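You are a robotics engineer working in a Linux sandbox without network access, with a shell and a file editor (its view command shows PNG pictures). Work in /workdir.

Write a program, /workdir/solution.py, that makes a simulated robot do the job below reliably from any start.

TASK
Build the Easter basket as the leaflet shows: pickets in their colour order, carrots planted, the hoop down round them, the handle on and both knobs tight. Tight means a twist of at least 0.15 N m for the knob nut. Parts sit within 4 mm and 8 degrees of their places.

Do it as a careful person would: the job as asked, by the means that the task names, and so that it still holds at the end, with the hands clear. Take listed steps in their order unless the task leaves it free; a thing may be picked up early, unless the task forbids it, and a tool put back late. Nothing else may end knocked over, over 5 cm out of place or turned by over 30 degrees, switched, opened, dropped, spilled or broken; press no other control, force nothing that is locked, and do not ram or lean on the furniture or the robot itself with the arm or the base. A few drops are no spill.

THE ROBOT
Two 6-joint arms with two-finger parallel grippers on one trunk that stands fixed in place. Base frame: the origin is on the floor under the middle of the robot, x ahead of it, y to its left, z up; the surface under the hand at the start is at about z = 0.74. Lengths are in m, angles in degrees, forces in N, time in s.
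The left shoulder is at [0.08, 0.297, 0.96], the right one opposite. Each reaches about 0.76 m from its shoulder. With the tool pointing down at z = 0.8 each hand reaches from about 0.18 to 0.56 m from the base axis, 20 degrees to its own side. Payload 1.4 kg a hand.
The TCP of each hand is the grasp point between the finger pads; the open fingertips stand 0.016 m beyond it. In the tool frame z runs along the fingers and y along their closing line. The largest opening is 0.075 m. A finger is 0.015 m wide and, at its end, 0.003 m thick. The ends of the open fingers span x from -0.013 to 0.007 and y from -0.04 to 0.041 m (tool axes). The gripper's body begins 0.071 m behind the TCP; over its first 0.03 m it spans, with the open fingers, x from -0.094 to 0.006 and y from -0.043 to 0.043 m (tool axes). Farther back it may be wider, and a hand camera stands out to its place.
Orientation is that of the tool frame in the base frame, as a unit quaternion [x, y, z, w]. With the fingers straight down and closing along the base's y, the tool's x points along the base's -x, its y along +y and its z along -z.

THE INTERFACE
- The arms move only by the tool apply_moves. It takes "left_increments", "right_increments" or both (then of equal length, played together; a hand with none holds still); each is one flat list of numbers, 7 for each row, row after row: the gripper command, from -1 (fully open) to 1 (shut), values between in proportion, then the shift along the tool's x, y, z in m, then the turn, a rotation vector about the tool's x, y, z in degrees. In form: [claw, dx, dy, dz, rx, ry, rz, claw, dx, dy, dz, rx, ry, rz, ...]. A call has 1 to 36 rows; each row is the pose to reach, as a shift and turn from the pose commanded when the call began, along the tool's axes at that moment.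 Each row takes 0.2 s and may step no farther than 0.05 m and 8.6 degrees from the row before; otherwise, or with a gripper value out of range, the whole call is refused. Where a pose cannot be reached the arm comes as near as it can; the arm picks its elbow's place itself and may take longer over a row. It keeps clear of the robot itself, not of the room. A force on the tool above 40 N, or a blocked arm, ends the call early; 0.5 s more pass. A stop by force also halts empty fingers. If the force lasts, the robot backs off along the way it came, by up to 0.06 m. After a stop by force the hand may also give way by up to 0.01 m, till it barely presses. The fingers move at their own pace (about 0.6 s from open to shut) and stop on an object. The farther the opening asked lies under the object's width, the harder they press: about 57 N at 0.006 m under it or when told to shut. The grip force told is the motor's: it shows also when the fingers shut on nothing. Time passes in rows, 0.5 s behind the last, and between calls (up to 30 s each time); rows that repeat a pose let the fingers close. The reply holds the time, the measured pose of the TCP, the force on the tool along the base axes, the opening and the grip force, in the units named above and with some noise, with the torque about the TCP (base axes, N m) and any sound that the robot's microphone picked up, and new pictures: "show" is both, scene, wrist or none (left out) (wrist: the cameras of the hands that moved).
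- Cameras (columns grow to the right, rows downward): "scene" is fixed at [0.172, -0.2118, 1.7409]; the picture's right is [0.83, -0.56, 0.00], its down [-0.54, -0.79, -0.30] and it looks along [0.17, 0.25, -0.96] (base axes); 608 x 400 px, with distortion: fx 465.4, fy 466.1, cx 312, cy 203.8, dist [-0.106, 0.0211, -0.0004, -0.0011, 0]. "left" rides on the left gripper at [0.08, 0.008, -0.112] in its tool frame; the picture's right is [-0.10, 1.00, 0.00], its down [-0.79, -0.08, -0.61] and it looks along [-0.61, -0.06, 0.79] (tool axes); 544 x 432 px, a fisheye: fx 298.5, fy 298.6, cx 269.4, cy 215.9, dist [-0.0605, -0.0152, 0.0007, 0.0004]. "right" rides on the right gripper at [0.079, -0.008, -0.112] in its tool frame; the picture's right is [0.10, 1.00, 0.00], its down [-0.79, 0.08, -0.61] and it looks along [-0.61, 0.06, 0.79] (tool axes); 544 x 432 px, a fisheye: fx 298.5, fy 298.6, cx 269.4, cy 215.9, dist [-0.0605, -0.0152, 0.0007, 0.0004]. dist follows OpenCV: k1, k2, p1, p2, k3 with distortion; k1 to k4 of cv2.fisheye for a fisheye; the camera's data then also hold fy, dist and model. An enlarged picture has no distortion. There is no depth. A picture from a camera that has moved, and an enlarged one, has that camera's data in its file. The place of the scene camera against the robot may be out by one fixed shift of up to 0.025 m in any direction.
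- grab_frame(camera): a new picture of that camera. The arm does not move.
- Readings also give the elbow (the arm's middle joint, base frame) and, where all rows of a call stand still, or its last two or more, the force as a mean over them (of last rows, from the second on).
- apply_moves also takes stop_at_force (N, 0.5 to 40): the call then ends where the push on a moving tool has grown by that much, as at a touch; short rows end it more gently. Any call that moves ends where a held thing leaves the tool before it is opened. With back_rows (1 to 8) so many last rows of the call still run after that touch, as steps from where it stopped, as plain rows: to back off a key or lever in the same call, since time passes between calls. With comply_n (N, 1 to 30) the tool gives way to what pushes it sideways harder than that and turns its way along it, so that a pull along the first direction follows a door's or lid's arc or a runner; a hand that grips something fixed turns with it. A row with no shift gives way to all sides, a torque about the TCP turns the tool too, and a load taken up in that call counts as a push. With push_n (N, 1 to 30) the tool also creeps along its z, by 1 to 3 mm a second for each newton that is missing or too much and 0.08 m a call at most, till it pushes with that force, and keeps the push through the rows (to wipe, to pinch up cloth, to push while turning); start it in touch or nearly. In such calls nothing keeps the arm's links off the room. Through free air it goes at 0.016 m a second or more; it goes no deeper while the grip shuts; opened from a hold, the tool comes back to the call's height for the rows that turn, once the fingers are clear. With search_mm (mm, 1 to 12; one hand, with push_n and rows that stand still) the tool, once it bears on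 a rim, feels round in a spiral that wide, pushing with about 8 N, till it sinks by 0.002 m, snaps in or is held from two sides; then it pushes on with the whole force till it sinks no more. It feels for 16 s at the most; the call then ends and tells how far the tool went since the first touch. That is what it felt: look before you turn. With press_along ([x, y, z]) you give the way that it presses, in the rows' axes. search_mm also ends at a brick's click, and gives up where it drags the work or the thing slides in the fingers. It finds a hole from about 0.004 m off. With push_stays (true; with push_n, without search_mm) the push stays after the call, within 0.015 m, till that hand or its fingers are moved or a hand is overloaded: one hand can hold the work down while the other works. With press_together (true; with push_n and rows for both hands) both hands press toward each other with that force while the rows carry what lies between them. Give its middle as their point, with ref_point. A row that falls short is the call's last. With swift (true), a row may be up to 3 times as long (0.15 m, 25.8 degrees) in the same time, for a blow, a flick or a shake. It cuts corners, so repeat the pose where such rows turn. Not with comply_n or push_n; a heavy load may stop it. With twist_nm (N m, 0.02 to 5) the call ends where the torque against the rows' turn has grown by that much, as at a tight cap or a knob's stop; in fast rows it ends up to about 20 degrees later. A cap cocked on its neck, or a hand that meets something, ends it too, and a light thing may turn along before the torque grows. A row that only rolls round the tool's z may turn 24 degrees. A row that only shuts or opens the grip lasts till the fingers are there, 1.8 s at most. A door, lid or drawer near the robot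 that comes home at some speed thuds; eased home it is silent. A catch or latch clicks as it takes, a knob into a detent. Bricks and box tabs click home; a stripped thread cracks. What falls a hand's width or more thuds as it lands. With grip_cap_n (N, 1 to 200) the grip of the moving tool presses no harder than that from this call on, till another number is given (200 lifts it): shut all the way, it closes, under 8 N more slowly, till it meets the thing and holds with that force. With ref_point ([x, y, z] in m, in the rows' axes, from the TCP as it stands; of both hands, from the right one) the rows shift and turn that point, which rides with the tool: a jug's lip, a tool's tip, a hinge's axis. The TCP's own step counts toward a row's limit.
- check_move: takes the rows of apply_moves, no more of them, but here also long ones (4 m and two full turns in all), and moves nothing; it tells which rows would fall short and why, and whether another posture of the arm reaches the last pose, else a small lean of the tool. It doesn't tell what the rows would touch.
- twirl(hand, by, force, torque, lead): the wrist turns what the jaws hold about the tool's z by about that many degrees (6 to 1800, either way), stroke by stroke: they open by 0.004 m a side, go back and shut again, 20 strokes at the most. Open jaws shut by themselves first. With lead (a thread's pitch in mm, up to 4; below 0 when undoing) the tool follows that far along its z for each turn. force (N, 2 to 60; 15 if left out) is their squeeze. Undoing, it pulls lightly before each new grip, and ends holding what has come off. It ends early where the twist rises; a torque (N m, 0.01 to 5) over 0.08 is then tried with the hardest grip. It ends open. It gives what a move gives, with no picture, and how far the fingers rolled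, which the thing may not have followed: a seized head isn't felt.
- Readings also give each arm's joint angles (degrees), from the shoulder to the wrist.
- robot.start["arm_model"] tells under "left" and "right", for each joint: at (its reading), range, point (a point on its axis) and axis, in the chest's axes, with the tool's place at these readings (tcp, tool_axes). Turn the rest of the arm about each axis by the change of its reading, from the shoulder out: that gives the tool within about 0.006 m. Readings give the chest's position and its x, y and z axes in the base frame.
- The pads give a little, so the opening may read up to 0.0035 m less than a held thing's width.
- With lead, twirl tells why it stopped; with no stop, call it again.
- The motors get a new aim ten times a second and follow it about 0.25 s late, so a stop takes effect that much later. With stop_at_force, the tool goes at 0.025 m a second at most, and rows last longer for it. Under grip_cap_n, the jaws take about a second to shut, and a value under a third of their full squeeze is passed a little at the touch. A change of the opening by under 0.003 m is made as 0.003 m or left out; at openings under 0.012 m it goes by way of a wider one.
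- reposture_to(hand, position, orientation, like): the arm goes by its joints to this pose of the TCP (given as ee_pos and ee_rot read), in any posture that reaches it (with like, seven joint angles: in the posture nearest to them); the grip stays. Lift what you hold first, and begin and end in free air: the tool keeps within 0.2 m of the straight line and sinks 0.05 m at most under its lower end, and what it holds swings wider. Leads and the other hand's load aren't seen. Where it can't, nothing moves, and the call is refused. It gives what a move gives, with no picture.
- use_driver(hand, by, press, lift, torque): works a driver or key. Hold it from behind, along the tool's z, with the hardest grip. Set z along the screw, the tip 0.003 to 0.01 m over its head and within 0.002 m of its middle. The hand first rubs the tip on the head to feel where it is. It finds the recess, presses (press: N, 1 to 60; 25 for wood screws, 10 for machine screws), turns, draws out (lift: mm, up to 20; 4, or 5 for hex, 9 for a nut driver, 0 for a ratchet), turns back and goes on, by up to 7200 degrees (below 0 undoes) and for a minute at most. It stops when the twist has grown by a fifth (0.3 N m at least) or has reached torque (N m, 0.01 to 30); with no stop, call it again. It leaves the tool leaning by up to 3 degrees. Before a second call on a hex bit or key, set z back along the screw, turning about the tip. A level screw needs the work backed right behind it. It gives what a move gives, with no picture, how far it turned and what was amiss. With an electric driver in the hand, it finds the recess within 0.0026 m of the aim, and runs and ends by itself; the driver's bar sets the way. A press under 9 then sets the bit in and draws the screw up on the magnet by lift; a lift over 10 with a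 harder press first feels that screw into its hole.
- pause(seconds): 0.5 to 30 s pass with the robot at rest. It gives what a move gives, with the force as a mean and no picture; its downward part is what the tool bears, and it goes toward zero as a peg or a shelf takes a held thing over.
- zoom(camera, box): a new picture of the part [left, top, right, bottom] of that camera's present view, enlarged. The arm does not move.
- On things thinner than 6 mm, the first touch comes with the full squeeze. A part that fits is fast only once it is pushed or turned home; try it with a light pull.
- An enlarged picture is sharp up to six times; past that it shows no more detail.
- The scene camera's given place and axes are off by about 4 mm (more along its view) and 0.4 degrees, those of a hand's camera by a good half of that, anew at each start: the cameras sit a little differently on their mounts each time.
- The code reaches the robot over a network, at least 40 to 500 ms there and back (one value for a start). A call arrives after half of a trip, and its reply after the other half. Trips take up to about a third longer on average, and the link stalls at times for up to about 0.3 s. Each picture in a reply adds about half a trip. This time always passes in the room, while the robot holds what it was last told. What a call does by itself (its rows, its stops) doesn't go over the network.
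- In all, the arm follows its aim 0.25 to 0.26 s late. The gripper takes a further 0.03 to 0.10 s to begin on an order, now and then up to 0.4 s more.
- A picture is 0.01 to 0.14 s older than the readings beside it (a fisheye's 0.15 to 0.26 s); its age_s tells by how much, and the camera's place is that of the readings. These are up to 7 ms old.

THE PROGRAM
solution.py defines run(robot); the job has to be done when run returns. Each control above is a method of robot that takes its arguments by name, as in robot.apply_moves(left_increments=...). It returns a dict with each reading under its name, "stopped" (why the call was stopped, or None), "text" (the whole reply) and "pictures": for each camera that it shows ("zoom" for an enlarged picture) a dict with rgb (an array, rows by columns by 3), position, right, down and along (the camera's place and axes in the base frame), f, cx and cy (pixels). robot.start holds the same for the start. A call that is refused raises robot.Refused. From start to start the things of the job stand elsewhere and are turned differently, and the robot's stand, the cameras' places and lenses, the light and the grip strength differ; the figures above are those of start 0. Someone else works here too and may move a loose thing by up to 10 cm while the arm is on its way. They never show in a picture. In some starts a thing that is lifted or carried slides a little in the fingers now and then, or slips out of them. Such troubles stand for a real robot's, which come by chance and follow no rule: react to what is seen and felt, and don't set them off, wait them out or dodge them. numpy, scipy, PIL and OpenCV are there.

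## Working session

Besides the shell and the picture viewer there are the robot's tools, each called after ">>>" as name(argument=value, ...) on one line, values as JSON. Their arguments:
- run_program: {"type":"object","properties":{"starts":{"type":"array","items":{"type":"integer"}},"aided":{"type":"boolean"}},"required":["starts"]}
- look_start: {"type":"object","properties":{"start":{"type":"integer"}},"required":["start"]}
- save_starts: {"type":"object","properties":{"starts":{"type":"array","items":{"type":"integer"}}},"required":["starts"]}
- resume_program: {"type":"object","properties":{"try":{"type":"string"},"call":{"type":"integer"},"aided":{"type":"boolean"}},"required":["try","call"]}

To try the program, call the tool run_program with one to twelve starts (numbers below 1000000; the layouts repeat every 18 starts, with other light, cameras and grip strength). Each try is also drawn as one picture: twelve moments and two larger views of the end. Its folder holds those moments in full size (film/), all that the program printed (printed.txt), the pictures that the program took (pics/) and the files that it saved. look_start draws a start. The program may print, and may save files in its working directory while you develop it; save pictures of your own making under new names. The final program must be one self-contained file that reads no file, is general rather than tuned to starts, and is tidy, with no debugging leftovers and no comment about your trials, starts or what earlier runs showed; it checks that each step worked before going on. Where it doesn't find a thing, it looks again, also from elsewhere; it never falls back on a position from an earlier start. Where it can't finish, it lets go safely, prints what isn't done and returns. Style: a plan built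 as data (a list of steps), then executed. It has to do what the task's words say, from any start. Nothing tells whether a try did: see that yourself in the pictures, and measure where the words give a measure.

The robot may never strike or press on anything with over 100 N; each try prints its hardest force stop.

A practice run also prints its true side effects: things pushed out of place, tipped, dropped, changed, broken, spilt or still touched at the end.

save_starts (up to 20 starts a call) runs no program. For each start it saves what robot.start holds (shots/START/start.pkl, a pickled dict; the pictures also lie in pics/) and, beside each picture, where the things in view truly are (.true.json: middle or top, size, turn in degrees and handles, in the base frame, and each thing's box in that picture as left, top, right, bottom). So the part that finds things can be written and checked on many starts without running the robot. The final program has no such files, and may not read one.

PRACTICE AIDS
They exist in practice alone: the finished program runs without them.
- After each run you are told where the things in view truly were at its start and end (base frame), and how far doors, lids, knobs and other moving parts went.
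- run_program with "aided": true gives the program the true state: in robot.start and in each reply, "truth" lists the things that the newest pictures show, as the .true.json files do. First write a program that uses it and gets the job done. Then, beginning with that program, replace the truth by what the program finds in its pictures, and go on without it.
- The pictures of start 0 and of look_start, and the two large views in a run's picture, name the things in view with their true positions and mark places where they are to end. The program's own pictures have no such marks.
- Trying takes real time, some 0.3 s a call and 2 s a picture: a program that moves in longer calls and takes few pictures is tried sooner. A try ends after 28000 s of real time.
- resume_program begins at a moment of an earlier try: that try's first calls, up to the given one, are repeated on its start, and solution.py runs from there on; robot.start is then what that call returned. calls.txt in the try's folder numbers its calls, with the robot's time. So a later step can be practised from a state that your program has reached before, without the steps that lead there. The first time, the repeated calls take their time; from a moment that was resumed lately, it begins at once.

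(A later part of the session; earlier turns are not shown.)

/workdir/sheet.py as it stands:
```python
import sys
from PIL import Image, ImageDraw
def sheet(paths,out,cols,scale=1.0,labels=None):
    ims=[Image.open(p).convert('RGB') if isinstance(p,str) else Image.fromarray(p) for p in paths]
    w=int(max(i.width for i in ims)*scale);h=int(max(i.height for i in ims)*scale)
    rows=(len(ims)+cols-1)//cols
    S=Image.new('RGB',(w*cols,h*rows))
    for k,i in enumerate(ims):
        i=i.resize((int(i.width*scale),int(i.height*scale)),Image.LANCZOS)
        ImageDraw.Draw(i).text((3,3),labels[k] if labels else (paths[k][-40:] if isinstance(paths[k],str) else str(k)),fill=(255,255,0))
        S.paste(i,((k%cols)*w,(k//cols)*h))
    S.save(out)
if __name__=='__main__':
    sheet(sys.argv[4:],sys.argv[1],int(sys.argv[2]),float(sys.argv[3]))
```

```bash
cd /workdir && cat src/a_geometry.py src/b_parts.py
```

```text
import itertools

import cv2
import numpy as np
from scipy.spatial import ConvexHull
from scipy.spatial.transform import Rotation

MM = 1e-3
DEG = np.pi / 180
TABLE = 0.74
HANDS = ("left", "right")


# ---------------------------------------------------------------- poses

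def pose(rotation=None, position=None):
    out = np.eye(4)
    if rotation is not None:
        out[:3, :3] = rotation
    if position is not None:
        out[:3, 3] = position
    return out


def shift(x=0.0, y=0.0, z=0.0):
    return pose(None, (x, y, z))


def turn(vector):
    return cv2.Rodrigues(np.asarray(vector, float))[0]


def turn_vector(rotation):
    return Rotation.from_matrix(rotation).as_rotvec()


def about(axis, degrees):
    return pose(turn(np.eye(3)["xyz".index(axis)] * degrees * DEG))


def inverse(a):
    return pose(a[:3, :3].T, -a[:3, :3].T @ a[:3, 3])


def carry(a, points):
    return np.asarray(points) @ a[:3, :3].T + a[:3, 3]


def nudged(a, step):
    """The pose a, shifted by step[:3] and turned by step[3:] in its own axes."""
    return a @ pose(turn(step[3:]), step[:3])


def gap(a, b):
    """The step that nudges a into b."""
    d = inverse(a) @ b
    return np.r_[d[:3, 3], turn_vector(d[:3, :3])]


def blend(a, b, part):
    return nudged(a, gap(a, b) * part)


def lying(x, y, yaw, z=TABLE):
    return shift(x, y, z) @ about("z", yaw)


def yaw_of(a):
    return np.arctan2(a[1, 0], a[0, 0]) / DEG


def lean_of(a):
    return np.arccos(np.clip(a[2, 2], -1, 1)) / DEG


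def wrapped(degrees, period=360):
    return (degrees + period / 2) % period - period / 2


def unit(v):
    return v / (np.linalg.norm(v, axis=-1, keepdims=True) + 1e-12)


# ---------------------------------------------------------------- shapes

def block(x, y, z):
    return np.array(list(itertools.product(x, y, z)), float)


def ring(radius, z, x=0.0, y=0.0, n=24):
    a = np.arange(n) * 2 * np.pi / n
    return np.c_[x + radius * np.cos(a), y + radius * np.sin(a), np.full(n, float(z))]


def lathe(profile, x=0.0, y=0.0, n=24):
    return np.vstack([ring(r, z, x, y, n) for r, z in profile])


def extruded(outline, y0, y1):
    return np.array([(x, y, z) for x, z in outline for y in (y0, y1)], float)


def rectangle(x, y, z, length, width):
    corners = ((-1, -1), (1, -1), (1, 1), (-1, 1))
    return np.array([(x + i * length / 2, y + j * width / 2, z) for i, j in corners])


class Solid:
    """A convex piece of one paint, from its corners in mm."""

    def __init__(self, paint, corners):
        self.paint = paint
        hull = ConvexHull(corners * MM)
        self.corners = hull.points[hull.vertices]
        self.planes = np.unique(hull.equations.round(6), axis=0)
        self.middle = (self.corners.min(0) + self.corners.max(0)) / 2
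        self.radius = np.linalg.norm(self.corners - self.middle, axis=1).max()
        self.edges = []
        normals = hull.equations[:, :3]
        for i, (face, others) in enumerate(zip(hull.simplices, hull.neighbors)):
            for k, j in enumerate(others):
                if i < j and normals[i] @ normals[j] < 0.99999:
                    self.edges.append((*hull.points[np.delete(face, k)], normals[i], normals[j]))

    def distance(self, points):
        return (points @ self.planes[:, :3].T + self.planes[:, 3]).max(-1)

    def crossing(self, eye, rays, grown):
        """Where the lines eye + t * rays enter and leave the solid, grown by that much."""
        rate = rays @ self.planes[:, :3].T
        t = (grown - self.planes[:, :3] @ eye - self.planes[:, 3]) / np.where(abs(rate) < 1e-9, 1e-9, rate)
        return np.where(rate < 0, t, -np.inf).max(1), np.where(rate >= 0, t, np.inf).min(1)


class Shape:
    """A rigid thing: convex solids, and the rims of upright holes (corners in mm, anticlockwise)."""

    def __init__(self, solids, holes=(), spacing=3 * MM):
        self.solids = solids
        rows = []
        for solid in solids:
            for a, b, left, right in solid.edges:
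                rows += [(p, unit(b - a), left, right, solid, False) for p in self._along(a, b, spacing)]
        for solid, rim in holes:
            for a, b in zip(rim * MM, np.roll(rim, -1, 0) * MM):
                wall = np.cross((0, 0, 1), unit(b - a))
                rows += [(p, unit(b - a), (0, 0, 1), wall, solid, True) for p in self._along(a, b, spacing)]
        self.point, self.tangent, self.face, self.other = (np.array([r[k] for r in rows], float) for k in range(4))
        self.owner = np.array([solids.index(r[4]) for r in rows])
        self.rim = np.array([r[5] for r in rows])
        self.paint = np.array([r[4].paint for r in rows])
        self.exposed = np.ones(len(rows), bool)
        for k, solid in enumerate(solids):
            self.exposed &= (self.owner == k) | (solid.distance(self.point) > 0.2 * MM)
        self.corners = np.vstack([s.corners for s in solids])
        self.middle = (self.corners.min(0) + self.corners.max(0)) / 2

    @staticmethod
    def _along(a, b, spacing):
        n = max(1, round(np.linalg.norm(b - a) / spacing))
        return a + np.outer((np.arange(n) + 0.5) / n, b - a)

    def distance(self, points):
        return np.min([s.distance(points) for s in self.solids], axis=0)

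    def outline(self, eye):
        """The edge samples that can show against something else, as seen from eye."""
        sight = unit(eye - self.point)
        a, b = (self.face * sight).sum(1), (self.other * sight).sum(1)
        index = np.flatnonzero(self.exposed & np.where(self.rim, a > 0.25, a * b < 0))
        outward = np.where(self.rim[index, None], self.other[index], self.face[index] + self.other[index])
        across = unit(np.cross(self.tangent[index], sight[index]))
        return index, across * np.sign((across * outward).sum(1))[:, None]


# ---------------------------------------------------------------- the kit (mm)

PLATE, SLOT_DEPTH = 18.0, 12.0
POST_X, SHOULDER, POST_TOP, STUD_TOP = 78.0, 62.5, 133.0, 151.0
ROW_Y, SLOT_X, HOLE_X = 43.0, (-46.5, -15.5, 15.5, 46.5), (-40.0, 0.0, 40.0)
PICKET_LENGTH = 91.0
COLOURS = ("pink", "yellow", "blue", "lilac")


def base_shape(PLATE=PLATE, SHOULDER=SHOULDER, POST_TOP=POST_TOP, r0=8.5, r1=5.2, r2=3, sl=25.8, sw=5.7, hr=6, ry=ROW_Y, px=POST_X, top=STUD_TOP, pitch=31, hx=40):
    plate = Solid("wood", block((-92, 92), (-54, 54), (0, PLATE)))
    solids = [plate]
    for x in (-px, px):
        solids += [Solid("wood", lathe(((r0, PLATE), (r0, SHOULDER)), x)),
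                   Solid("wood", lathe(((r1, SHOULDER), (r1, POST_TOP)), x)),
                   Solid("brass", lathe(((r2, POST_TOP), (r2, top - 1), (r2 - 1, top)), x))]
    holes = [(plate, rectangle(x * pitch, y, PLATE, sl, sw)) for x in (-1.5, -0.5, 0.5, 1.5) for y in (-ry, ry)]
    return Shape(solids, holes + [(plate, ring(hr, PLATE, x, n=16)) for x in (-hx, 0, hx)])


def picket_shape(colour, sh=77.3, w=12.5, t=2.5, L=PICKET_LENGTH):
    outline = ((-w, 0), (w, 0), (w, sh), (0, L), (-w, sh))
    return Shape([Solid(colour, extruded(outline, -t, t))], spacing=1.5 * MM)


def hoop_shape(hr=5.9, iw=47, ix=64.2, px=POST_X):
    ends = [Solid("white", block((s * ix, s * 92), (-iw, iw), (0, 14))) for s in (-1, 1)]
    rails = [Solid("white", block((-92, 92), (s * iw, s * 51.5), (0, 14))) for s in (-1, 1)]
    return Shape(ends + rails, [(end, ring(hr, 14, s * px)) for end, s in zip(ends, (-1, 1))])


def handle_shape(t=5, hr=3.65, fx=62, power=2):
    ends = [Solid("white", block((s * fx, s * 92), (-9, 9), (0, t))) for s in (-1, 1)]
    xs = np.linspace(-fx, fx, 17)
    zs = (34 - t) * np.cos(xs / fx * np.pi / 2).clip(0) ** power
    arch = [Solid("white", extruded(((a, c), (b, d), (a, c + t), (b, d + t)), -9, 9))
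            for a, b, c, d in zip(xs, xs[1:], zs, zs[1:])]
    return Shape(ends + arch, [(end, ring(hr, t, s * POST_X)) for end, s in zip(ends, (-1, 1))])


def nut_shape(r0=9, r1=13, z1=6, r2=13.5, z2=13, r3=11, z3=19, r4=6):
    return Shape([Solid("green", lathe(((r0, 0), (r1, z1), (r2, z2), (r3, z3), (r4, 23)), n=32))], spacing=1.5 * MM)


def carrot_solids(x=0, z=0, r0=4, r1=7, z1=20, r2=10, z2=45, z3=65, r4=8, z4=75):
    body = ((r0, z), (r1, z + z1), (r2, z + z2), (11.5, z + z3), (r4, z + z4))
    return [Solid("carrot", lathe(body, x))]


def picket_rack_shape(lx=85, ly=50, h=19, sh=77.3):
    solids = [Solid("rack", block((-lx, lx), (-ly, ly), (0, h)))]
    for x, pair in zip((-66, -22, 22, 66), (("yellow", "blue"), ("yellow", "blue"), ("lilac", "pink"), ("pink", "lilac"))):
        for y, colour in zip((-26, 26), pair):
            at = shift(x, y, 6) @ about("z", 90)
            solids.append(Solid(colour, carry(at, picket_shape(colour, sh).corners / MM)))
    return Shape(solids)


def carrot_rack_shape(lx=80, ly=24, h=18, **kw):
    solids = [Solid("rack", block((-lx, lx), (-ly, ly), (0, h)))]
    return Shape(solids + [s for x in (-56, 0, 56) for s in carrot_solids(x, 6, **kw)])


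def hand_shape(opening):
    """The fingers, their slides and the gripper's body, in tool axes."""
    half, solids = opening / MM / 2, []
    for s in (-1, 1):
        tip = ((-3, 16, 2), (6, 16, 2), (-21, -4, 5), (6, -6, 6))
        middle = ((-21, -4, 5), (6, -6, 6), (-48, -28, 14), (6, -50, 24), (-48, -60, 24), (6, -60, 24))
        heel = ((-48, -28, 14), (-72, -42, 20), (-96, -47, 24), (-96, -60, 24), (-48, -60, 24))
        for piece in (tip, middle, heel):
            solids.append(Solid("finger", np.array([(x, s * (half + y), z) for x, z, t in piece for y in (0, t)])))
    wide = max(half + 24, 37)
    solids.append(Solid("finger", block((-96, 6), (-wide, wide), (-71, -60))))
    solids.append(Solid("finger", block((-94, 6), (-43, 43), (-101, -71))))
    return Shape(solids)
```

```bash
cd /workdir && cat src/c_sight.py src/d_arm.py
```

```text
# ---------------------------------------------------------------- pictures

# Paint: middle of (log red/green, log blue/green) against the table's, its spread, and the range of log brightness.
PAINTS = {
    "wood": ((0.24, -0.35), (0.07, 0.10), (-0.45, 0.8)),
    "brass": ((0.20, -0.60), (0.10, 0.22), (-0.9, 1.0)),
    "rack": ((0.31, -0.17), (0.08, 0.08), (-1.2, -0.1)),
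    "carrot": ((0.60, -0.42), (0.13, 0.22), (-0.9, 0.6)),
    "green": ((-0.52, -0.44), (0.18, 0.18), (-1.2, 0.5)),
    "blue": ((-0.42, 0.35), (0.12, 0.12), (-0.7, 0.8)),
    "yellow": ((0.19, -1.05), (0.10, 0.28), (-0.7, 0.8)),
    "pink": ((0.45, 0.19), (0.11, 0.08), (-0.7, 0.8)),
    "lilac": ((0.22, 0.39), (0.08, 0.11), (-0.7, 0.8)),
    "white": ((0.04, -0.02), (0.05, 0.06), (0.28, 1.5)),
    "finger": ((0.04, 0.03), (0.08, 0.08), (-2.0, -0.5)),
}
DIRECTIONS = 12


def tones(rgb):
    light = np.log(rgb + 6.0)
    return np.stack([light[..., 0] - light[..., 1], light[..., 2] - light[..., 1], light.mean(-1)], -1)


def misfit(tone, paint, shade=0.0):
    """How many spreads a tone lies from a paint; shade admits faces that are that much darker."""
    middle, spread, (dark, bright) = PAINTS[paint]
    light = np.maximum(dark - shade - tone[..., 2], 0) + np.maximum(tone[..., 2] - bright, 0)
    return np.sqrt((((tone[..., :2] - middle) / spread) ** 2).sum(-1) + (light / 0.08) ** 2)


def sampled(image, pixels):
    flat = pixels.astype(np.float32).reshape(-1, pixels.shape[-2], 2)
    out = cv2.remap(image, flat, None, cv2.INTER_LINEAR, borderMode=cv2.BORDER_REPLICATE)
    return out.reshape(pixels.shape[:-1] + image.shape[2:])


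class Lens:
    def __init__(self, picture):
        self.focal = np.array([picture["f"], picture.get("fy", picture["f"])], float)
        self.centre = np.array([picture["cx"], picture["cy"]], float)
        self.model, self.dist = picture.get("model"), picture.get("dist")
        self.size = np.array(picture["rgb"].shape[1::-1])
        u, _, v = np.linalg.svd(np.array([picture["right"], picture["down"], picture["along"]]).T)
        self.told = pose(u @ v, picture["position"])

    def project(self, points):
        x, y, z, k = points[..., 0], points[..., 1], points[..., 2], self.dist
        if self.model == "fisheye":
            r = np.hypot(x, y) + 1e-12
            angle = np.minimum(np.arctan2(r, z), 1.3)
            a2 = angle * angle
            scale = angle * (1 + a2 * (k[0] + a2 * (k[1] + a2 * (k[2] + a2 * k[3])))) / r
            u, v = x * scale, y * scale
        else:
            u, v = x / np.maximum(z, 1e-3), y / np.maximum(z, 1e-3)
            if self.model:
                r2 = np.minimum(u * u + v * v, 2.0)
                scale = 1 + r2 * (k[0] + r2 * (k[1] + r2 * k[4]))
                u, v = (u * scale + 2 * k[2] * u * v + k[3] * (r2 + 2 * u * u),
                        v * scale + k[2] * (r2 + 2 * v * v) + 2 * k[3] * u * v)
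        return np.stack([u, v], -1) * self.focal + self.centre

    def shows(self, points, border=3):
        pixels = self.project(points)
        inside = ((pixels > border) & (pixels < self.size - 1 - border)).all(-1)
        return inside & (points[..., 2] > 0.53 * np.linalg.norm(points, axis=-1))


class View(Lens):
    def __init__(self, camera, picture, balance):
        super().__init__(picture)
        self.camera, self.balance = camera, balance
        self.rgb = cv2.GaussianBlur(picture["rgb"].astype(np.float32), (0, 0), 0.7)
        self.tone = (tones(self.rgb) - balance).astype(np.float32)
        self._painted, self._borders = {}, {}

    def painted(self, paint):
        if paint not in self._painted:
            self._painted[paint] = (1 / (1 + (misfit(self.tone, paint) / 2.2) ** 6)).astype(np.float32)
        return self._painted[paint]

    def borders(self, paint, reach):
        """For each direction, how near a pixel is to a border of that paint facing that way (half size)."""
        if (paint, reach) not in self._borders:
            smooth = cv2.GaussianBlur(self.painted(paint), (0, 0), 1.0)
            dx, dy = (cv2.Sobel(smooth, cv2.CV_32F, *d, scale=-1 / 8) for d in ((1, 0), (0, 1)))
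            strength = np.hypot(dx, dy) + 1e-6
            disc = cv2.getStructuringElement(cv2.MORPH_ELLIPSE, (reach // 2 * 2 + 1,) * 2)
            maps = []
            for a in np.arange(DIRECTIONS) * 2 * np.pi / DIRECTIONS:
                facing = np.clip(((dx * float(np.cos(a)) + dy * float(np.sin(a))) / strength - 0.75) * 6, 0, 1)
                edge = cv2.dilate(np.minimum(strength * 7, 1) * facing, np.ones((2, 2), np.uint8))[::2, ::2]
                edge = cv2.GaussianBlur(cv2.dilate(edge, disc), (0, 0), 0.3 + reach / 4)
                maps.append(np.pad(edge, 1))
            self._borders[paint, reach] = np.array(maps)
        return self._borders[paint, reach]


def table_tone(picture):
    """The commonest greyish tone on the work area."""
    lens = Lens(picture)
    grid = np.stack(np.meshgrid(np.arange(0.25, 0.6, 0.012), np.arange(-0.3, 0.25, 0.012), [TABLE]), -1)
    points = carry(inverse(lens.told), grid.reshape(-1, 3))
    image = cv2.GaussianBlur(picture["rgb"].astype(np.float32), (0, 0), 1.0)
    found = tones(sampled(image, lens.project(points[lens.shows(points)])))
    found = found[(found[:, 2] > np.log(62)) & (abs(found[:, :2] - (0, -0.04)) < 0.17).all(1)]
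    if len(found) < 30:
        return np.array([0.0, -0.04, 4.65])
    near = np.linalg.norm((found[:, None] - found) / (0.03, 0.03, 0.15), axis=-1) < 1
    return found[near[near.sum(1).argmax()]].mean(0)


# ---------------------------------------------------------------- fitting shapes to pictures

class Outline:
    """The samples of a shape's outline that a view should show, with the shape at `place` in its axes."""

    def __init__(self, view, shape, place, others, limit, margin=1.5 * MM):
        index, outward = shape.outline(inverse(place)[:3, 3])
        points = carry(place, shape.point[index])
        keep = view.shows(points)
        self.whole = len(index)
        for k, (other, at) in enumerate([(shape, place), *others]):
            keep[keep] = self._free(shape, index[keep], points[keep], other, at, margin if k else None)
        self.count = int(keep.sum())
        chosen = np.flatnonzero(keep)
        if self.count > limit:
            chosen = chosen[np.sort(np.random.default_rng(0).permutation(self.count)[:limit])]
        index, outward = index[chosen], outward[chosen]
        self.point, self.paint, self.rim = shape.point[index], shape.paint[index], shape.rim[index]
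        self.owner, self.face = shape.owner[index], shape.face[index]
        self.pixel = view.project(carry(place, self.point))
        along = unit(view.project(carry(place, self.point + 0.1 * MM * shape.tangent[index])) - self.pixel)
        normal = along[:, ::-1] * (1, -1)
        out = view.project(carry(place, self.point + 0.1 * MM * outward)) - self.pixel
        self.normal = normal * np.sign((normal * out).sum(1))[:, None]
        self.scale = np.linalg.norm(out, axis=1) / (0.1 * MM)
        moved = [view.project(carry(nudged(place, step), self.point)) - self.pixel for step in np.eye(6) * 1e-5]
        self.slope = (np.stack(moved, -1) * self.normal[..., None]).sum(1) / 1e-5

    @staticmethod
    def _free(shape, index, points, other, at, margin):
        """Not behind the other shape, nor in front of the same paint."""
        back = inverse(at)
        eye, rays = back[:3, 3], points @ back[:3, :3].T
        length = np.linalg.norm(rays, axis=1)
        free = np.ones(len(index), bool)
        for k, solid in enumerate(other.solids):
            to = solid.middle - eye
            near = np.flatnonzero(to @ to - (rays @ to / length) ** 2 < (solid.radius + 6 * MM) ** 2)
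            if margin is None:
                near = near[shape.owner[index[near]] != k]
            if len(near):
                enter, leave = solid.crossing(eye, rays[near], 0.3 * MM if margin is None else margin)
                hides = (enter < 1 - (1 * MM + 2 * (margin or 0)) / length[near]) & (leave > 0)
                blends = (shape.paint[index[near]] == solid.paint) & ~shape.rim[index[near]] & (leave > 1)
                free[near[(enter < leave) & (hides | blends)]] = False
        return free

    def doubt(self, spread):
        return np.sqrt(np.maximum((self.slope @ spread * self.slope).sum(1), 1e-9))

    def candidates(self, view, reach):
        """Along each sample's normal: where colour steps lie (pixels), and how well each suits its paint."""
        steps = np.arange(-reach - 3, reach + 4)
        lines = self.pixel[:, None] + self.normal[:, None] * steps[:, None]
        side = (self.normal[:, ::-1] * (1, -1))[:, None]
        colour = np.mean([sampled(view.rgb, lines + k * side) for k in (-1.5, 0, 1.5)], axis=0)
        change = colour[:, 2:] - colour[:, :-2]
        change = np.sqrt(((change - 0.5 * change.mean(-1, keepdims=True)) ** 2).sum(-1))
        before, here, after = change[:, 1:-3], change[:, 2:-2], change[:, 3:-1]
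        offset = steps[3:-3] + 0.5 * (before - after) / np.minimum(before - 2 * here + after, -1e-6)
        tone = tones(colour) - view.balance
        inner, outer = tone[:, :-6], tone[:, 6:]
        contrast = np.linalg.norm((inner - outer) * (1.5, 1.5, 1), axis=-1)
        score = ((here >= before) & (here > after)) * np.clip((contrast - 0.05) / 0.15, 0, 1)
        score = score * np.clip(here / (change.max(1, keepdims=True) * 0.25 + 2.5), 0, 1)
        for paint in set(self.paint):
            rows = self.paint == paint
            shade = np.where(self.rim[rows], 0.2, 0.75)[:, None]
            better = misfit(outer[rows], paint) - misfit(inner[rows], paint)
            score[rows] *= np.clip(0.3 + better / 2, 0.03, 1) / (1 + (misfit(inner[rows], paint, shade) / 3.5) ** 4)
        return np.where(score > 0, offset, 0), score


class Fit:
    """A shape's pose in a camera's axes, and what the picture alone tells of a further nudge."""

    def __init__(self, place, information=None, pull=None, share=0.0, count=0, seen=0.0):
        self.place, self.information, self.pull = place, information, pull
        self.share, self.count, self.seen = share, count, seen


def search(view, shape, guess, spread, others, rng):
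    """Coarse poses of a shape whose place is too unsure for its edges to be followed."""
    outline = Outline(view, shape, guess, others, 120)
    if outline.count < 8:
        return [guess]
    doubt = np.percentile(outline.doubt(spread), 75)
    if doubt < 3:
        return [guess]
    values, axes = np.linalg.eigh(spread)
    root = axes * np.sqrt(np.maximum(values, 0))
    bins = np.round(np.arctan2(outline.normal[:, 1], outline.normal[:, 0]) / (2 * np.pi) * DIRECTIONS)
    bins = bins.astype(int) % DIRECTIONS
    draws, width = rng.normal(size=(1500, 6)) * 1.2, 0.35
    for reach in [r for r in (16, 8, 4) if r < doubt * 0.7] + [2, 2]:
        steps = draws @ root.T
        points = Rotation.from_rotvec(steps[:, 3:]).as_matrix() @ outline.point.T + steps[:, :3, None]
        cell = np.rint(view.project(carry(guess, points.transpose(0, 2, 1))) / 2).astype(int) + 1
        score = -0.004 * (draws ** 2).sum(1)
        for paint in set(outline.paint):
            maps, rows = view.borders(paint, reach), outline.paint == paint
            u, v = (np.clip(cell[:, rows, k], 0, maps.shape[2 - k] - 1) for k in (0, 1))
            score += maps[bins[rows], v, u].sum(1) / len(bins)
        best = draws[np.argsort(-score)[:25]]
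        width = min(width, 0.7 * reach / doubt)
        noise = rng.normal(size=(700, 6)) * width * rng.choice((0.5, 1, 2.5), (700, 1))
        draws = np.vstack([best, best[rng.integers(0, 25, 700)] + noise])
    starts = [best[0]]
    for draw in best[1:]:
        if len(starts) < 2 and np.abs(outline.slope @ root @ (draw - starts[0])).mean() > 4:
            starts.append(draw)
    return [nudged(guess, root @ draw) for draw in starts]


def follow(view, shape, start, guess, spread, others):
    """Pull the shape's outline onto the picture's edges."""
    place, prior = start, np.linalg.inv(spread + np.eye(6) * 1e-12)
    for reach, widths in ((12, (5, 4, 3, 2.5)), (7, (2.5, 2, 1.5)), (4, (1.5, 1.2, 1, 1))):
        outline = Outline(view, shape, place, others, 450)
        if outline.count < 8:
            return Fit(place)
        offset, score = outline.candidates(view, reach)
        variance = (0.5 ** 2 + (0.12 * MM * outline.scale) ** 2) * max(1, len(score) / 60)
        home, step = gap(place, guess), np.zeros(6)
        for width in widths:
            width = np.hypot(width, 0.12 * MM * outline.scale)[:, None]
            like = score * np.exp(-0.5 * ((offset - (outline.slope @ step)[:, None]) / width) ** 2)
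            weight = like / (like.sum(1, keepdims=True) + 0.15) / variance[:, None]
            information = outline.slope.T * weight.sum(1) @ outline.slope
            pull = outline.slope.T @ (weight * offset).sum(1)
            step = np.linalg.solve(information + prior, pull + prior @ home)
        place = nudged(place, step)
    fit = Fit(place, information, pull - information @ step, np.minimum(like.max(1) * 1.5, 1).mean(),
              outline.count, outline.count / outline.whole)
    fit.outline, fit.like = outline, like
    return fit


def track(view, shape, guess, spread, others=()):
    starts = search(view, shape, guess, spread, others, np.random.default_rng(1))
    return max((follow(view, shape, s, guess, spread, others) for s in starts), key=lambda fit: fit.share)


# ---------------------------------------------------------------- the arms' geometry

SHOULDER_AT = {"left": np.array([0.06, 0.3, 0.96]), "right": np.array([0.06, -0.3, 0.96])}
UPPER_ARM, FOREARM, FOREARM_BEND = 0.264, np.hypot(0.245, 0.06), np.arctan2(0.245, 0.06) / DEG
WRIST_LINK, HAND_LENGTH, CRANK = 0.074, 0.1663, 0.044
JOINT_LOW = np.array([-140, -88, 90 - FOREARM_BEND + 8, -88, -88, -118])
JOINT_HIGH = np.array([140, 118, 175, 88, 88, 118])
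DOWN = pose(np.diag([-1.0, 1.0, -1.0]))


def grasp_frame(yaw=0.0, tilt=0.0):
    """Fingers down, the camera looking toward `yaw`, the tips then swung forward by `tilt`."""
    return about("z", yaw) @ about("y", -tilt) @ DOWN


def links(hand, q):
    """The frames of the six joints and of the tool, at joint angles q (degrees)."""
    steps = (pose(None, SHOULDER_AT[hand]) @ about("z", q[0]), shift(0.02) @ about("y", q[1]),
             shift(z=UPPER_ARM) @ about("y", q[2] - 90), shift(0.245, 0, 0.06) @ about("y", q[3] - 90),
             shift(z=-WRIST_LINK) @ about("x", q[4]), about("z", q[5]), shift(-CRANK, 0, -HAND_LENGTH) @ DOWN)
    return list(itertools.accumulate(steps, np.matmul))


def tool_at(hand, q):
    return links(hand, q)[-1]


def joints_for(hand, tools):
    """Joint angles for one tool pose or a stack of them; too far a pose gives an elbow under its limit."""
    x, y, z, p = (tools[..., :3, k] for k in range(4))
    wrist = p - HAND_LENGTH * z - CRANK * x - SHOULDER_AT[hand]
    swing = np.arctan2(wrist[..., 1], wrist[..., 0])
    out = np.stack([np.cos(swing), np.sin(swing), 0 * swing], -1)
    side = np.stack([-np.sin(swing), np.cos(swing), 0 * swing], -1)
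    pitch = np.arctan2(-(z * out).sum(-1), -z[..., 2])
    r = np.hypot(wrist[..., 0], wrist[..., 1]) - 0.02 + WRIST_LINK * np.sin(pitch)
    h = wrist[..., 2] + WRIST_LINK * np.cos(pitch)
    cosine = (r * r + h * h - UPPER_ARM ** 2 - FOREARM ** 2) / (2 * UPPER_ARM * FOREARM)
    bend = np.arccos(np.clip(cosine, -1, 1))
    shoulder = np.arctan2(r, h) - np.arctan2(FOREARM * np.sin(bend), UPPER_ARM + FOREARM * np.cos(bend))
    elbow = bend + (90 - FOREARM_BEND) * DEG
    q = [swing, shoulder, elbow - np.maximum(cosine - 1, 0), pitch + np.pi - shoulder - elbow,
         np.arcsin(np.clip((z * side).sum(-1), -1, 1)), np.arctan2(-(x * side).sum(-1), (y * side).sum(-1))]
    return np.stack(q, -1) / DEG


def slack_of(hand, tools):
    """Degrees left to the nearest joint limit."""
    q = joints_for(hand, tools)
    return np.minimum(q - JOINT_LOW, JOINT_HIGH - q).min(-1)
```

```bash
cd /workdir && cat dev/xlib.py dev/dv.py dev/c2.py dev/c4.py dev/e4.py
```

```text
import numpy as np, pickle, time
from scipy.spatial.transform import Rotation as Rot
np.set_printoptions(precision=4,suppress=True,linewidth=160)
def T_(R=None,p=None):
    T=np.eye(4)
    if R is not None: T[:3,:3]=R
    if p is not None: T[:3,3]=p
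    return T
def inv(T): return T_(T[:3,:3].T,-T[:3,:3].T@T[:3,3])
def rv(v): return Rot.from_rotvec(v).as_matrix()
def lg(R): return Rot.from_matrix(R).as_rotvec()
def Rz(d): return rv([0,0,np.radians(d)])
def Ry(d): return rv([0,np.radians(d),0])
def Rx(d): return rv([np.radians(d),0,0])
DOWN3=np.diag([-1.,1,-1])
def tool(p,yaw=0,tilt=0): return T_(Rz(yaw)@Ry(-tilt)@DOWN3,p)
class X:
    def __init__(s,robot):
        s.r=robot; s.last=robot.start; s.log=[]
        s.cmd={h:s.pose(h) for h in('left','right')}
        s.grip={'left':-1,'right':-1}
    def pose(s,h): return T_(Rot.from_quat(s.last[h+'_ee_rot']).as_matrix(),s.last[h+'_ee_pos'])
    def rows(s,h,T,step=0.03,ang=7,hold=0,grip=None):
        D=inv(s.cmd[h])@T; w=np.degrees(lg(D[:3,:3]))
        n=int(max(1,np.ceil(np.linalg.norm(D[:3,3])/step),np.ceil(np.linalg.norm(w)/ang)))
        if grip is not None: s.grip[h]=grip
        R=[[s.grip[h],*(D[:3,3]*k/n),*(w*k/n)] for k in range(1,n+1)]
        R+=[R[-1]]*hold
        return [float(x) for r in R for x in r]
    def go(s,h,T,step=0.03,ang=7,hold=0,grip=None,quiet=False,tag='',**kw):
        r=s.r.apply_moves(**{h+'_increments':s.rows(h,T,step,ang,hold,grip)},**kw)
        s.last=r; s.cmd[h]=T.copy()
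        s.log.append(('go',h,T.copy(),{k:v for k,v in r.items() if k!='pictures'}))
        if not quiet: s.show(h,tag)
        return r
    def show(s,h,tag=''):
        r=s.last;P=s.pose(h);T=s.cmd[h]
        print(tag,h[0],'t%.1f'%r['clock'],'cmd',T[:3,3],'err mm',((P[:3,3]-T[:3,3])*1e3).round(1),'deg',np.degrees(lg(P[:3,:3]@T[:3,:3].T)).round(1),'F',r[h+'_force'],'w',r[h+'_width'],r['stopped'] or '')
    def pic(s,cam,box=None,tag=''):
        r=s.r.grab_frame(camera=cam) if box is None else s.r.zoom(camera=cam,box=box)
        p=r['pictures'][cam if box is None else 'zoom']
        s.log.append(('pic',cam,box,p,{k:v for k,v in s.last.items() if k!='pictures'},r.get('truth'),tag))
        return p
    def save(s): pickle.dump(s.log,open('log.pkl','wb'))
import glob,pickle,json,sys,time
for f in sorted(glob.glob('/workdir/src/[a-y]_*.py')): exec(compile(open(f).read(),f,'exec'),globals())
from PIL import Image
from sheet import sheet
np.set_printoptions(precision=4,suppress=True,linewidth=170)
def xload(run): return [l for l in pickle.load(open(run+'/log.pkl','rb')) if l[0]=='pic']
def rd(r,h): return pose(Rotation.from_quat(r[h+'_ee_rot']).as_matrix(),r[h+'_ee_pos'])
def cam_spread(place,dp,da):
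    """covariance of object nudges from a camera error dp (m), da (deg) about a point 0.13 ahead"""
    J=np.array([gap(place,shift(0,0,.13)@nudged(np.eye(4),e*1e-5)@shift(0,0,-.13)@place)/1e-5 for e in np.eye(6)]).T
    return J@np.diag([dp]*3+[da*DEG]*3)**2@J.T
def draw(view,items,k=2,gain=1.25):
    im=cv2.resize(np.clip(view.rgb*gain,0,255).astype(np.uint8),None,fx=k,fy=k,interpolation=cv2.INTER_CUBIC)
    for sh,place,oth,col in items:
        o=Outline(view,sh,place,oth,5000)
        for p in o.pixel: cv2.circle(im,tuple((((p+.5)*k-.5)*16).round().astype(int).tolist()),10,col,-1,cv2.LINE_AA,4)
    return im
from dv import *
import inspect
from scipy.spatial import cKDTree
OBJ={0:{'base':lying(.502,-.021,167),'hoop':lying(.487,-.214,-142),'handle':lying(.332,-.064,73),'picket':lying(.449,.273,-2),'carrot':lying(.258,.171,84),'nut':lying(.299,-.285,0),'nut2':lying(.382,.107,0)},
 7:{'base':lying(.477,.036,-24),'hoop':lying(.491,-.183,121),'handle':lying(.281,-.073,-104),'picket':lying(.4658,.2105,3),'carrot':lying(.299,.146,-68),'nut':lying(.291,-.225,0),'nut2':lying(.361,-.146,0)}}
MK={'base':base_shape,'hoop':hoop_shape,'handle':handle_shape,'picket':picket_rack_shape,'carrot':carrot_rack_shape,'nut':nut_shape,'nut2':nut_shape}
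def views(n,runs=(('007',0),('007',7)),any=False):
    out=[]
    for run,s in runs:
        S=pickle.load(open(f'shots/{s}/start.pkl','rb'));bal={c:table_tone(S['pictures'][c]) for c in S['pictures']}
        for l in xload(f'runs/{run}_start{s}'):
            if (l[6]!=n and not any) or l[1]=='scene':continue
            v=View(l[1],l[3],bal[l[1]]);g=inverse(v.told)@OBJ[s][n]
            oth=[(hand_shape(l[4][l[1]+'_width']),inverse(v.told)@rd(l[4],l[1]))]
            v.s=s;v.l=l
            if v.shows(g[:3,3],40): out.append((v,g,cam_spread(g,0.006,3),oth))
    return out
def refine(mk,par,V,rounds=4,lam=0.3):
    places=[None]*len(V)
    for it in range(rounds):
        sh=mk(**par);names=list(par);alt=[mk(**{**par,k:par[k]+0.1}) for k in names]
        A=np.eye(len(names))*lam;b=np.zeros(len(names));shares=[];rms=[]
        for i,(v,g,sp,oth) in enumerate(V):
            f=track(v,sh,g,sp,oth) if places[i] is None else follow(v,sh,places[i],g,sp,oth)
            places[i]=f.place;shares.append(f.share)
            if f.share<0.5:continue
            o=Outline(v,sh,f.place,oth,2000);off,sc=o.candidates(v,5)
            like=sc*np.exp(-.5*(off/(3 if it<rounds-2 else 1.5))**2);w=like.max(1);r=off[np.arange(len(w)),like.argmax(1)]
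            J=[]
            for a in alt:
                o2=Outline(v,a,f.place,oth,5000)
                d,j=cKDTree(np.c_[o2.point/MM,o2.normal*2]).query(np.c_[o.point/MM,o.normal*2])
                J.append(np.where(d<0.4,((o2.pixel[j]-o.pixel)*o.normal).sum(1)/0.1,0))
            J=np.c_[np.array(J).T,o.slope];H=J.T*w@J;g_=J.T@(w*r);n=len(names)
            H[n:,n:]+=np.linalg.inv(sp)*5;K=H[:n,n:]@np.linalg.inv(H[n:,n:])
            A+=H[:n,:n]-K@H[n:,:n];b+=g_[:n]-K@g_[n:];rms.append(np.sqrt((w*r*r).sum()/w.sum()))
        d=np.linalg.solve(A,b)
        par={k:round(float(par[k]+x),2) for k,x in zip(names,d)}
    print(par,'\n sd',(np.sqrt(np.diag(np.linalg.inv(A)))).round(2),'share',np.round(np.percentile(shares,[0,20,50]),2),'rms %.2f'%np.mean(rms),len(V))
    return par,places
def defaults(mk): return {k:p.default for k,p in inspect.signature(mk).parameters.items() if p.default is not inspect._empty}
if __name__=='__main__':
    refine(base_shape,defaults(base_shape),views('base')[::2])
    refine(hoop_shape,defaults(hoop_shape),views('hoop'))
    refine(handle_shape,defaults(handle_shape),views('handle'))
    refine(picket_rack_shape,defaults(picket_rack_shape),views('picket'),6)
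from c2 import *
from scipy.optimize import least_squares
D=pickle.load(open('dev/cal.pkl','rb'))
for s in (0,7):
    prev={};sg={}
    for l in pickle.load(open(f'runs/007_start{s}/log.pkl','rb')):
        if l[0]=='go':
            h=l[1];q=joints_for(h,rd(l[3],h))
            if h in prev: sg[l[3]['clock']]=np.clip((q-prev[h])/0.3,-1,1)
            prev[h]=q
    for d in D:
        if d['s']==s: d['sg']=sg.get(d['t'],np.zeros(6));d['q']=joints_for(d['h'],d['read']);d['mount']=inverse(d['read'])@d['told']
def grav(h,q):
    L=links(h,q);ax=[2,1,1,1,0,2]
    M=[(1,carry(L[1],[0,0,.13]),1.4),(2,carry(L[2],[.12,0,.05]),1.0),(3,carry(L[3],[0,0,-.05]),.45),(4,L[4][:3,3],.4),(5,carry(L[5],[0,0,-.07]),.7)]
    return np.array([sum(np.cross(p-L[j][:3,3],[0,0,-9.8*m])@L[j][:3,ax[j]] for k,p,m in M if k>=j) for j in range(6)])
for d in D:d['g']=grav(d['h'],d['q']);d['mount']=np.mean([inverse(e['read'])@e['told'] for e in D if e['s']==d['s'] and e['h']==d['h']],0);d['read2']=d['told']@inverse(d['mount']);d['q']=joints_for(d['h'],d['read2'])
BL={'off':(6,2),'back':(6,.3),'sag':(6,.5),'mount':(6,1),'toolrot':(3,4),'armrot':(3,4),'wristrot':(3,4),'worldrot':(3,4),'scale':(6,1),'base':(6,2),'linrot':(18,1.5)}
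def model(d,p):
    g=lambda k:p.get(k,np.zeros(BL[k][0]))
    q=d['q']+g('off')-g('back')*d['sg']+g('sag')*d['g']+g('scale')*(d['q']-[0,30,75,60,0,0])/57
    L=links(d['h'],q);T=L[-1]
    w=L[0][:3,:3]@g('armrot')+T[:3,:3]@g('toolrot')+L[4][:3,:3]@g('wristrot')+g('worldrot')+L[0][:3,:3]@(g('linrot').reshape(3,6)@((d['q']-[0,30,75,60,0,0])/57))
    T=pose(turn(w*DEG)@T[:3,:3],T[:3,3])
    B=pose(None,SHOULDER_AT[d['h']]);T=nudged(B,g('base')*np.r_[[MM]*3,[.1*DEG]*3])@inverse(B)@T
    return nudged(T@d['mount'],g('mount')*np.r_[[1.5*MM]*3,[.2*DEG]*3])
def fitm(s,h,ks,show=False):
    E=[d for d in D if d['s']==s and d['h']==h];ns=sorted({d['n'] for d in E})
    sd=np.concatenate([[BL[k][1]]*BL[k][0] for k in ks]+[[.4,.4,.3]]*len(ns))
    def un(x):
        p={};i=0
        for k in ks:p[k]=x[i:i+BL[k][0]];i+=BL[k][0]
        return p,dict(zip(ns,x[i:].reshape(-1,3)))
    def res(x):
        p,o=un(x);R=[]
        for d in E:
            O=OBJ[s][d['n']]@lying(*(o[d['n']][:2]*MM),o[d['n']][2],0)
            R.append(gap(model(d,p)@inverse(d['mount']),O@inverse(d['place'])@inverse(d['mount']))/np.r_[[MM]*3,[DEG]*3])
        return np.array(R)
    r=least_squares(lambda x:np.r_[(res(x)/[.3,.3,.3,.1,.1,.1]).ravel(),x/sd],0*sd)
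    print(s,h,ks,'rms',np.sqrt((res(r.x)**2).mean(0)).round(2))
    if show:print('   ',{k:v.round(2).tolist() for k,v in un(r.x)[0].items()})
if __name__=='__main__':
  for s in (0,7):
    for h in HANDS:
        b=['off','back','sag','mount']
        for ks in (b,b+['toolrot'],b+['armrot'],b+['worldrot'],b+['toolrot','armrot','worldrot','scale','base']): fitm(s,h,ks,len(ks)!=5)
def run(robot):
    t0=time.time()
    x=X(robot)
    tr={}
    for t in robot.start['truth']: tr.setdefault(t['name'].split()[-1],[]).append(t)
    mid=lambda n:np.mean([t['centre'] for t in tr[n]],0)
    rng=np.random.default_rng(0)
    def jgo(h,T,hold=1):
        q0=joints_for(h,x.cmd[h]);q1=joints_for(h,T)
        n=int(np.ceil(abs(q1-q0).max()/4))+1
        P=[tool_at(h,q0+(q1-q0)*k/n) for k in range(1,n+1)]
        zmin=min(x.cmd[h][2,3],T[2,3])
        P=[shift(z=max(0,zmin-p[2,3]))@p for p in P]+[T]*hold
        for i in range(0,len(P),36):
            rows=[[-1,*g[:3],*(g[3:]/DEG)] for g in [gap(x.cmd[h],p) for p in P[i:i+36]]]
            x.last=robot.apply_moves(**{h+'_increments':[float(v) for r in rows for v in r]})
            x.cmd[h]=P[i:i+36][-1]
        x.log.append(('go',h,T.copy(),{k:v for k,v in x.last.items() if k!='pictures'}))
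        if x.last['stopped']:x.show(h)
    def shot(h,n,c,r):
        lens=Lens(robot.start['pictures'][h]);mount=inverse(rd(robot.start,h))@lens.told
        u=lens.project(carry(inverse(x.pose(h)@mount),c+r*block((-1,1),(-1,1),(-.5,.5))))
        lo,hi=u.min(0).clip((90,20),(400,200)),u.max(0).clip((150,100),(450,330))
        x.pic(h,[int(v) for v in (*lo,*hi)],tag=n)
    def rd(r,h): return pose(Rotation.from_quat(r[h+'_ee_rot']).as_matrix(),r[h+'_ee_pos'])
    park={'left':shift(.25,.45,1.0)@grasp_frame(30),'right':shift(.25,-.45,1.0)@grasp_frame(-30)}
    for h,o,names in (('left','right',['base']*8+['picket']*5+['carrot']*4),('right','left',['base']*8+['hoop']*4+['handle']*3)):
        jgo(o,park[o])
        for n in names:
            c=mid(n);c[2]=0.78
            for _ in range(20000):
                G=about('z',rng.uniform(-130,130))@about('x',rng.uniform(-20,20))@grasp_frame(0,rng.uniform(-15,30))
                T=pose(None,c+[rng.uniform(-.15,.15),rng.uniform(-.15,.15),rng.uniform(.15,.2)])@G
                u=carry(inverse(T@shift(.08,0,-.112)),c)
                a=np.degrees(np.arctan2(-u[0],u[2]));b=np.degrees(np.arctan2(u[1],u[2]))
                low=carry(T,np.vstack([hand_shape(.075).corners,[[.1,0,-.1]]]))[:,2].min() if 8<a<22 and abs(b)<8 else 0
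                if low>0.91 and slack_of(h,T)>6 and T[0,3]>0.27 and abs(joints_for(h,T)[5])<100:break
            else: continue
            jgo(h,T);shot(h,n,c,.08)
        # the same pose from several sides
        c=mid('base');c[2]=.78
        for l in x.log[::-1]:
            if l[0]=='pic' and l[6]=='base': T=rd(l[4],h);break
        q=joints_for(h,T)
        for sg in ([1,1,-1,1,1,1],[-1,-1,1,-1,-1,-1],[1,-1,-1,-1,1,-1],[-1,1,1,1,-1,1]):
            jgo(h,tool_at(h,q+np.array(sg)*[2,1.5,1.5,2,3,3]),0);jgo(h,T);shot(h,'base',c,.08)
    print(time.time()-t0)
    x.save()
```

View /workdir/start0/pics/000_scene.png

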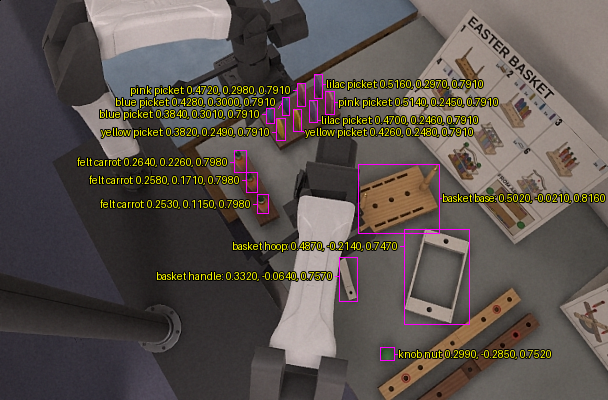

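View /workdir/v/s1.png

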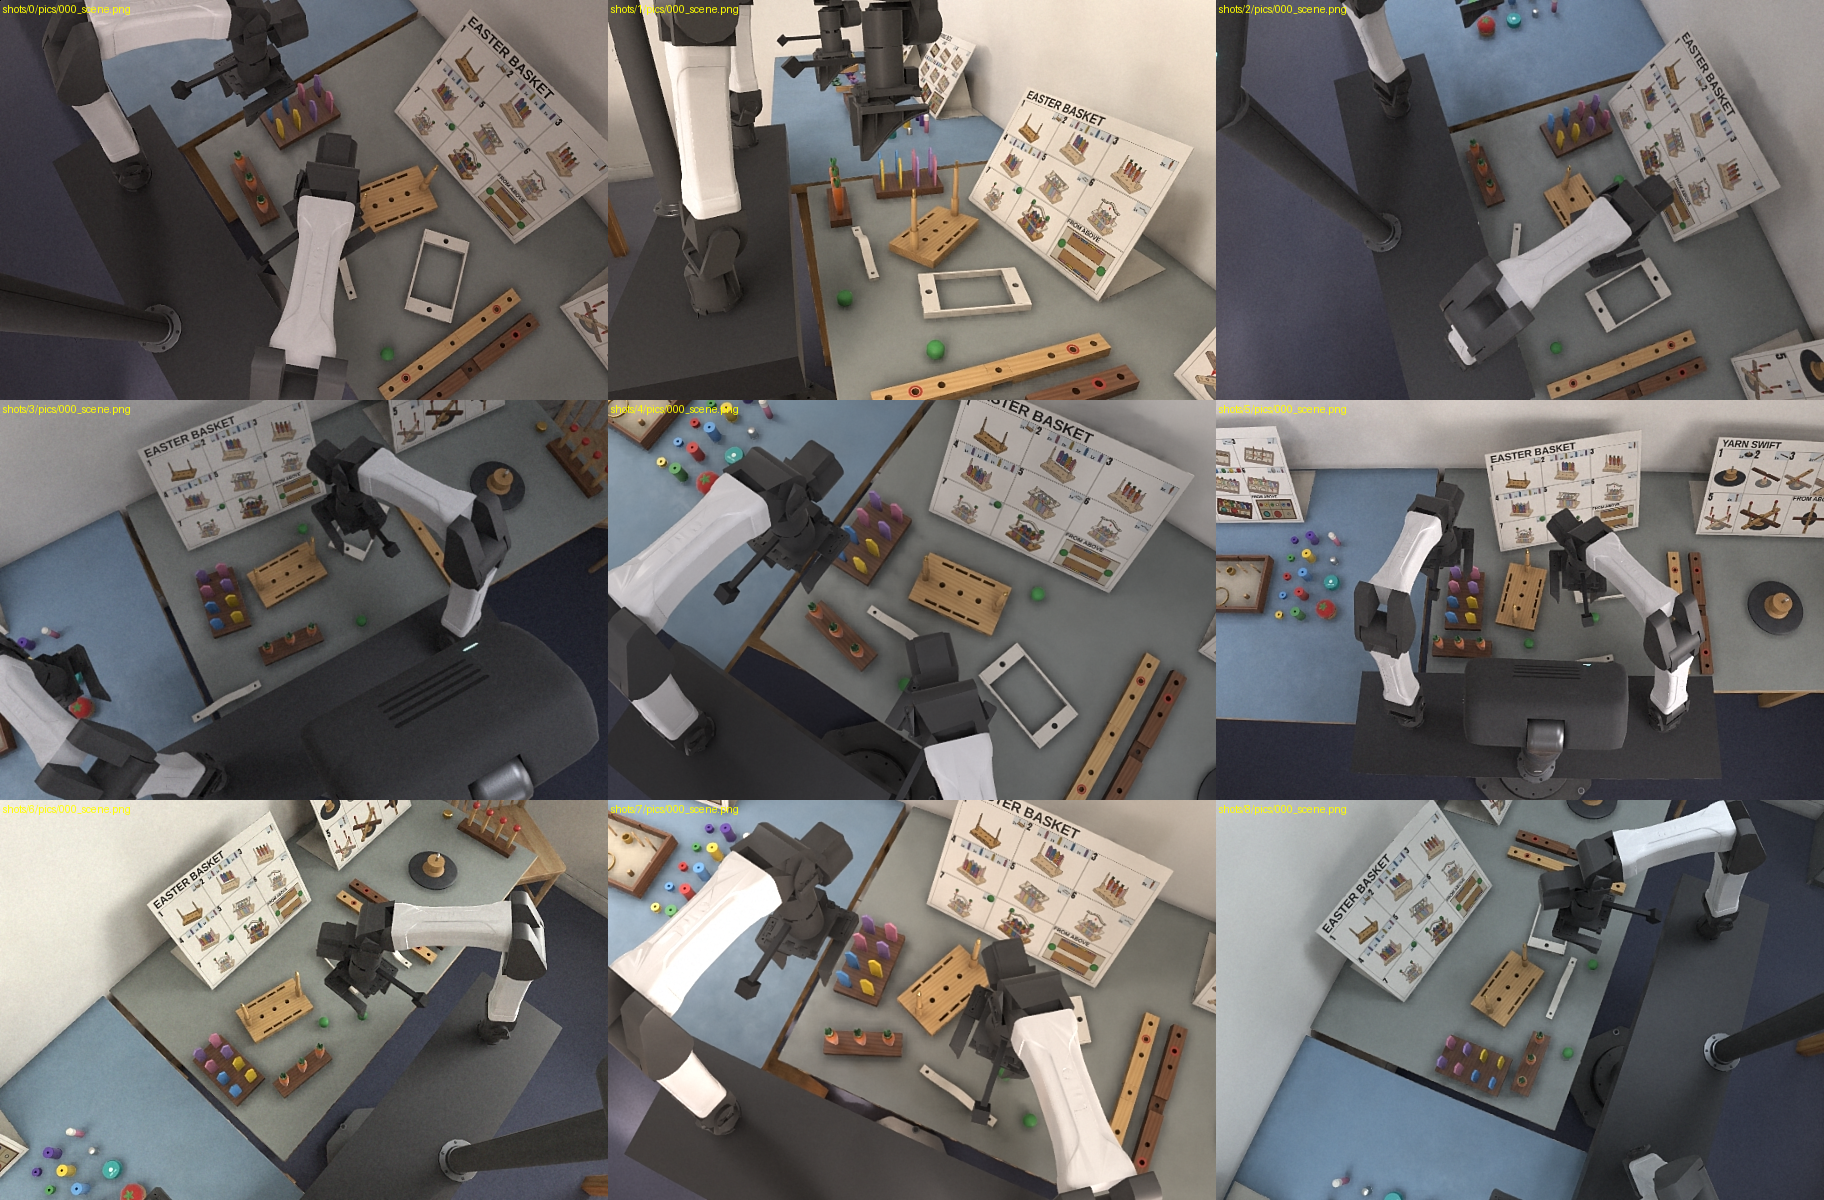

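```bash
cd /workdir && cat shots/0/pics/*scene*.true.json | head -c 7000; ls shots/0/pics; cat runs/007_start0/printed.txt | tail -20; ls runs/007_start0
```

```text
{"time_s": 0.0, "things": [{"name": "basket base", "centre": [0.502, -0.021, 0.816], "size": [0.184, 0.108, 0.152], "yaw": 167.0, "tilt": 0, "foot_top_z": [0.74, 0.892], "box": [358, 164, 439, 233]}, {"name": "pink picket", "centre": [0.472, 0.298, 0.791], "size": [0.025, 0.005, 0.091], "yaw": -92.0, "tilt": 0, "foot_top_z": [0.746, 0.837], "box": [297, 83, 305, 106]}, {"name": "yellow picket", "centre": [0.426, 0.248, 0.791], "size": [0.025, 0.005, 0.091], "yaw": -92.0, "tilt": 0, "foot_top_z": [0.746, 0.837], "box": [293, 109, 301, 131]}, {"name": "blue picket", "centre": [0.384, 0.301, 0.791], "size": [0.025, 0.005, 0.091], "yaw": -92.0, "tilt": 0, "foot_top_z": [0.746, 0.837], "box": [266, 108, 274, 123]}, {"name": "lilac picket", "centre": [0.516, 0.297, 0.791], "size": [0.025, 0.005, 0.091], "yaw": -92.0, "tilt": 0, "foot_top_z": [0.746, 0.837], "box": [314, 74, 322, 98]}, {"name": "lilac picket", "centre": [0.47, 0.246, 0.791], "size": [0.025, 0.005, 0.091], "yaw": -92.0, "tilt": 0, "foot_top_z": [0.746, 0.837], "box": [309, 100, 317, 122]}, {"name": "blue picket", "centre": [0.428, 0.3, 0.791], "size": [0.025, 0.005, 0.091], "yaw": -92.0, "tilt": 0, "foot_top_z": [0.746, 0.837], "box": [282, 97, 289, 115]}, {"name": "yellow picket", "centre": [0.382, 0.249, 0.791], "size": [0.025, 0.005, 0.091], "yaw": -92.0, "tilt": 0, "foot_top_z": [0.746, 0.837], "box": [276, 118, 285, 140]}, {"name": "pink picket", "centre": [0.514, 0.245, 0.791], "size": [0.025, 0.005, 0.091], "yaw": -92.0, "tilt": 0, "foot_top_z": [0.746, 0.837], "box": [325, 91, 334, 114]}, {"name": "felt carrot", "centre": [0.264, 0.226, 0.798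], "size": [0.023, 0.023, 0.103], "yaw": -96.0, "tilt": 0, "foot_top_z": [0.746, 0.849], "box": [234, 150, 246, 172]}, {"name": "felt carrot", "centre": [0.258, 0.171, 0.798], "size": [0.023, 0.023, 0.103], "yaw": -96.0, "tilt": 0, "foot_top_z": [0.746, 0.849], "box": [246, 172, 257, 192]}, {"name": "felt carrot", "centre": [0.253, 0.115, 0.798], "size": [0.023, 0.023, 0.103], "yaw": -96.0, "tilt": 0, "foot_top_z": [0.746, 0.849], "box": [257, 194, 268, 213]}, {"name": "basket hoop", "centre": [0.487, -0.214, 0.747], "size": [0.184, 0.103, 0.014], "yaw": -142.0, "tilt": 0, "foot_top_z": [0.74, 0.754], "box": [404, 229, 469, 324]}, {"name": "basket handle", "centre": [0.332, -0.064, 0.757], "size": [0.184, 0.018, 0.034], "yaw": 73.0, "tilt": 0, "foot_top_z": [0.74, 0.774], "box": [339, 257, 357, 301]}, {"name": "knob nut", "centre": [0.299, -0.285, 0.752], "size": [0.027, 0.027, 0.023], "yaw": -61.0, "tilt": 0, "foot_top_z": [0.74, 0.763], "box": [380, 347, 394, 360]}, {"name": "knob nut", "centre": [0.382, 0.107, 0.752], "size": [0.027, 0.027, 0.023], "yaw": 103.0, "tilt": 0, "foot_top_z": [0.74, 0.763]}]}000_left.json
000_left.png
000_left.true.json
000_right.json
000_right.png
000_right.true.json
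000_scene.json
000_scene.png
000_scene.true.json
134.45164561271667
calls.txt
film
film.png
log.pkl
pics
printed.txt
solution.py
```

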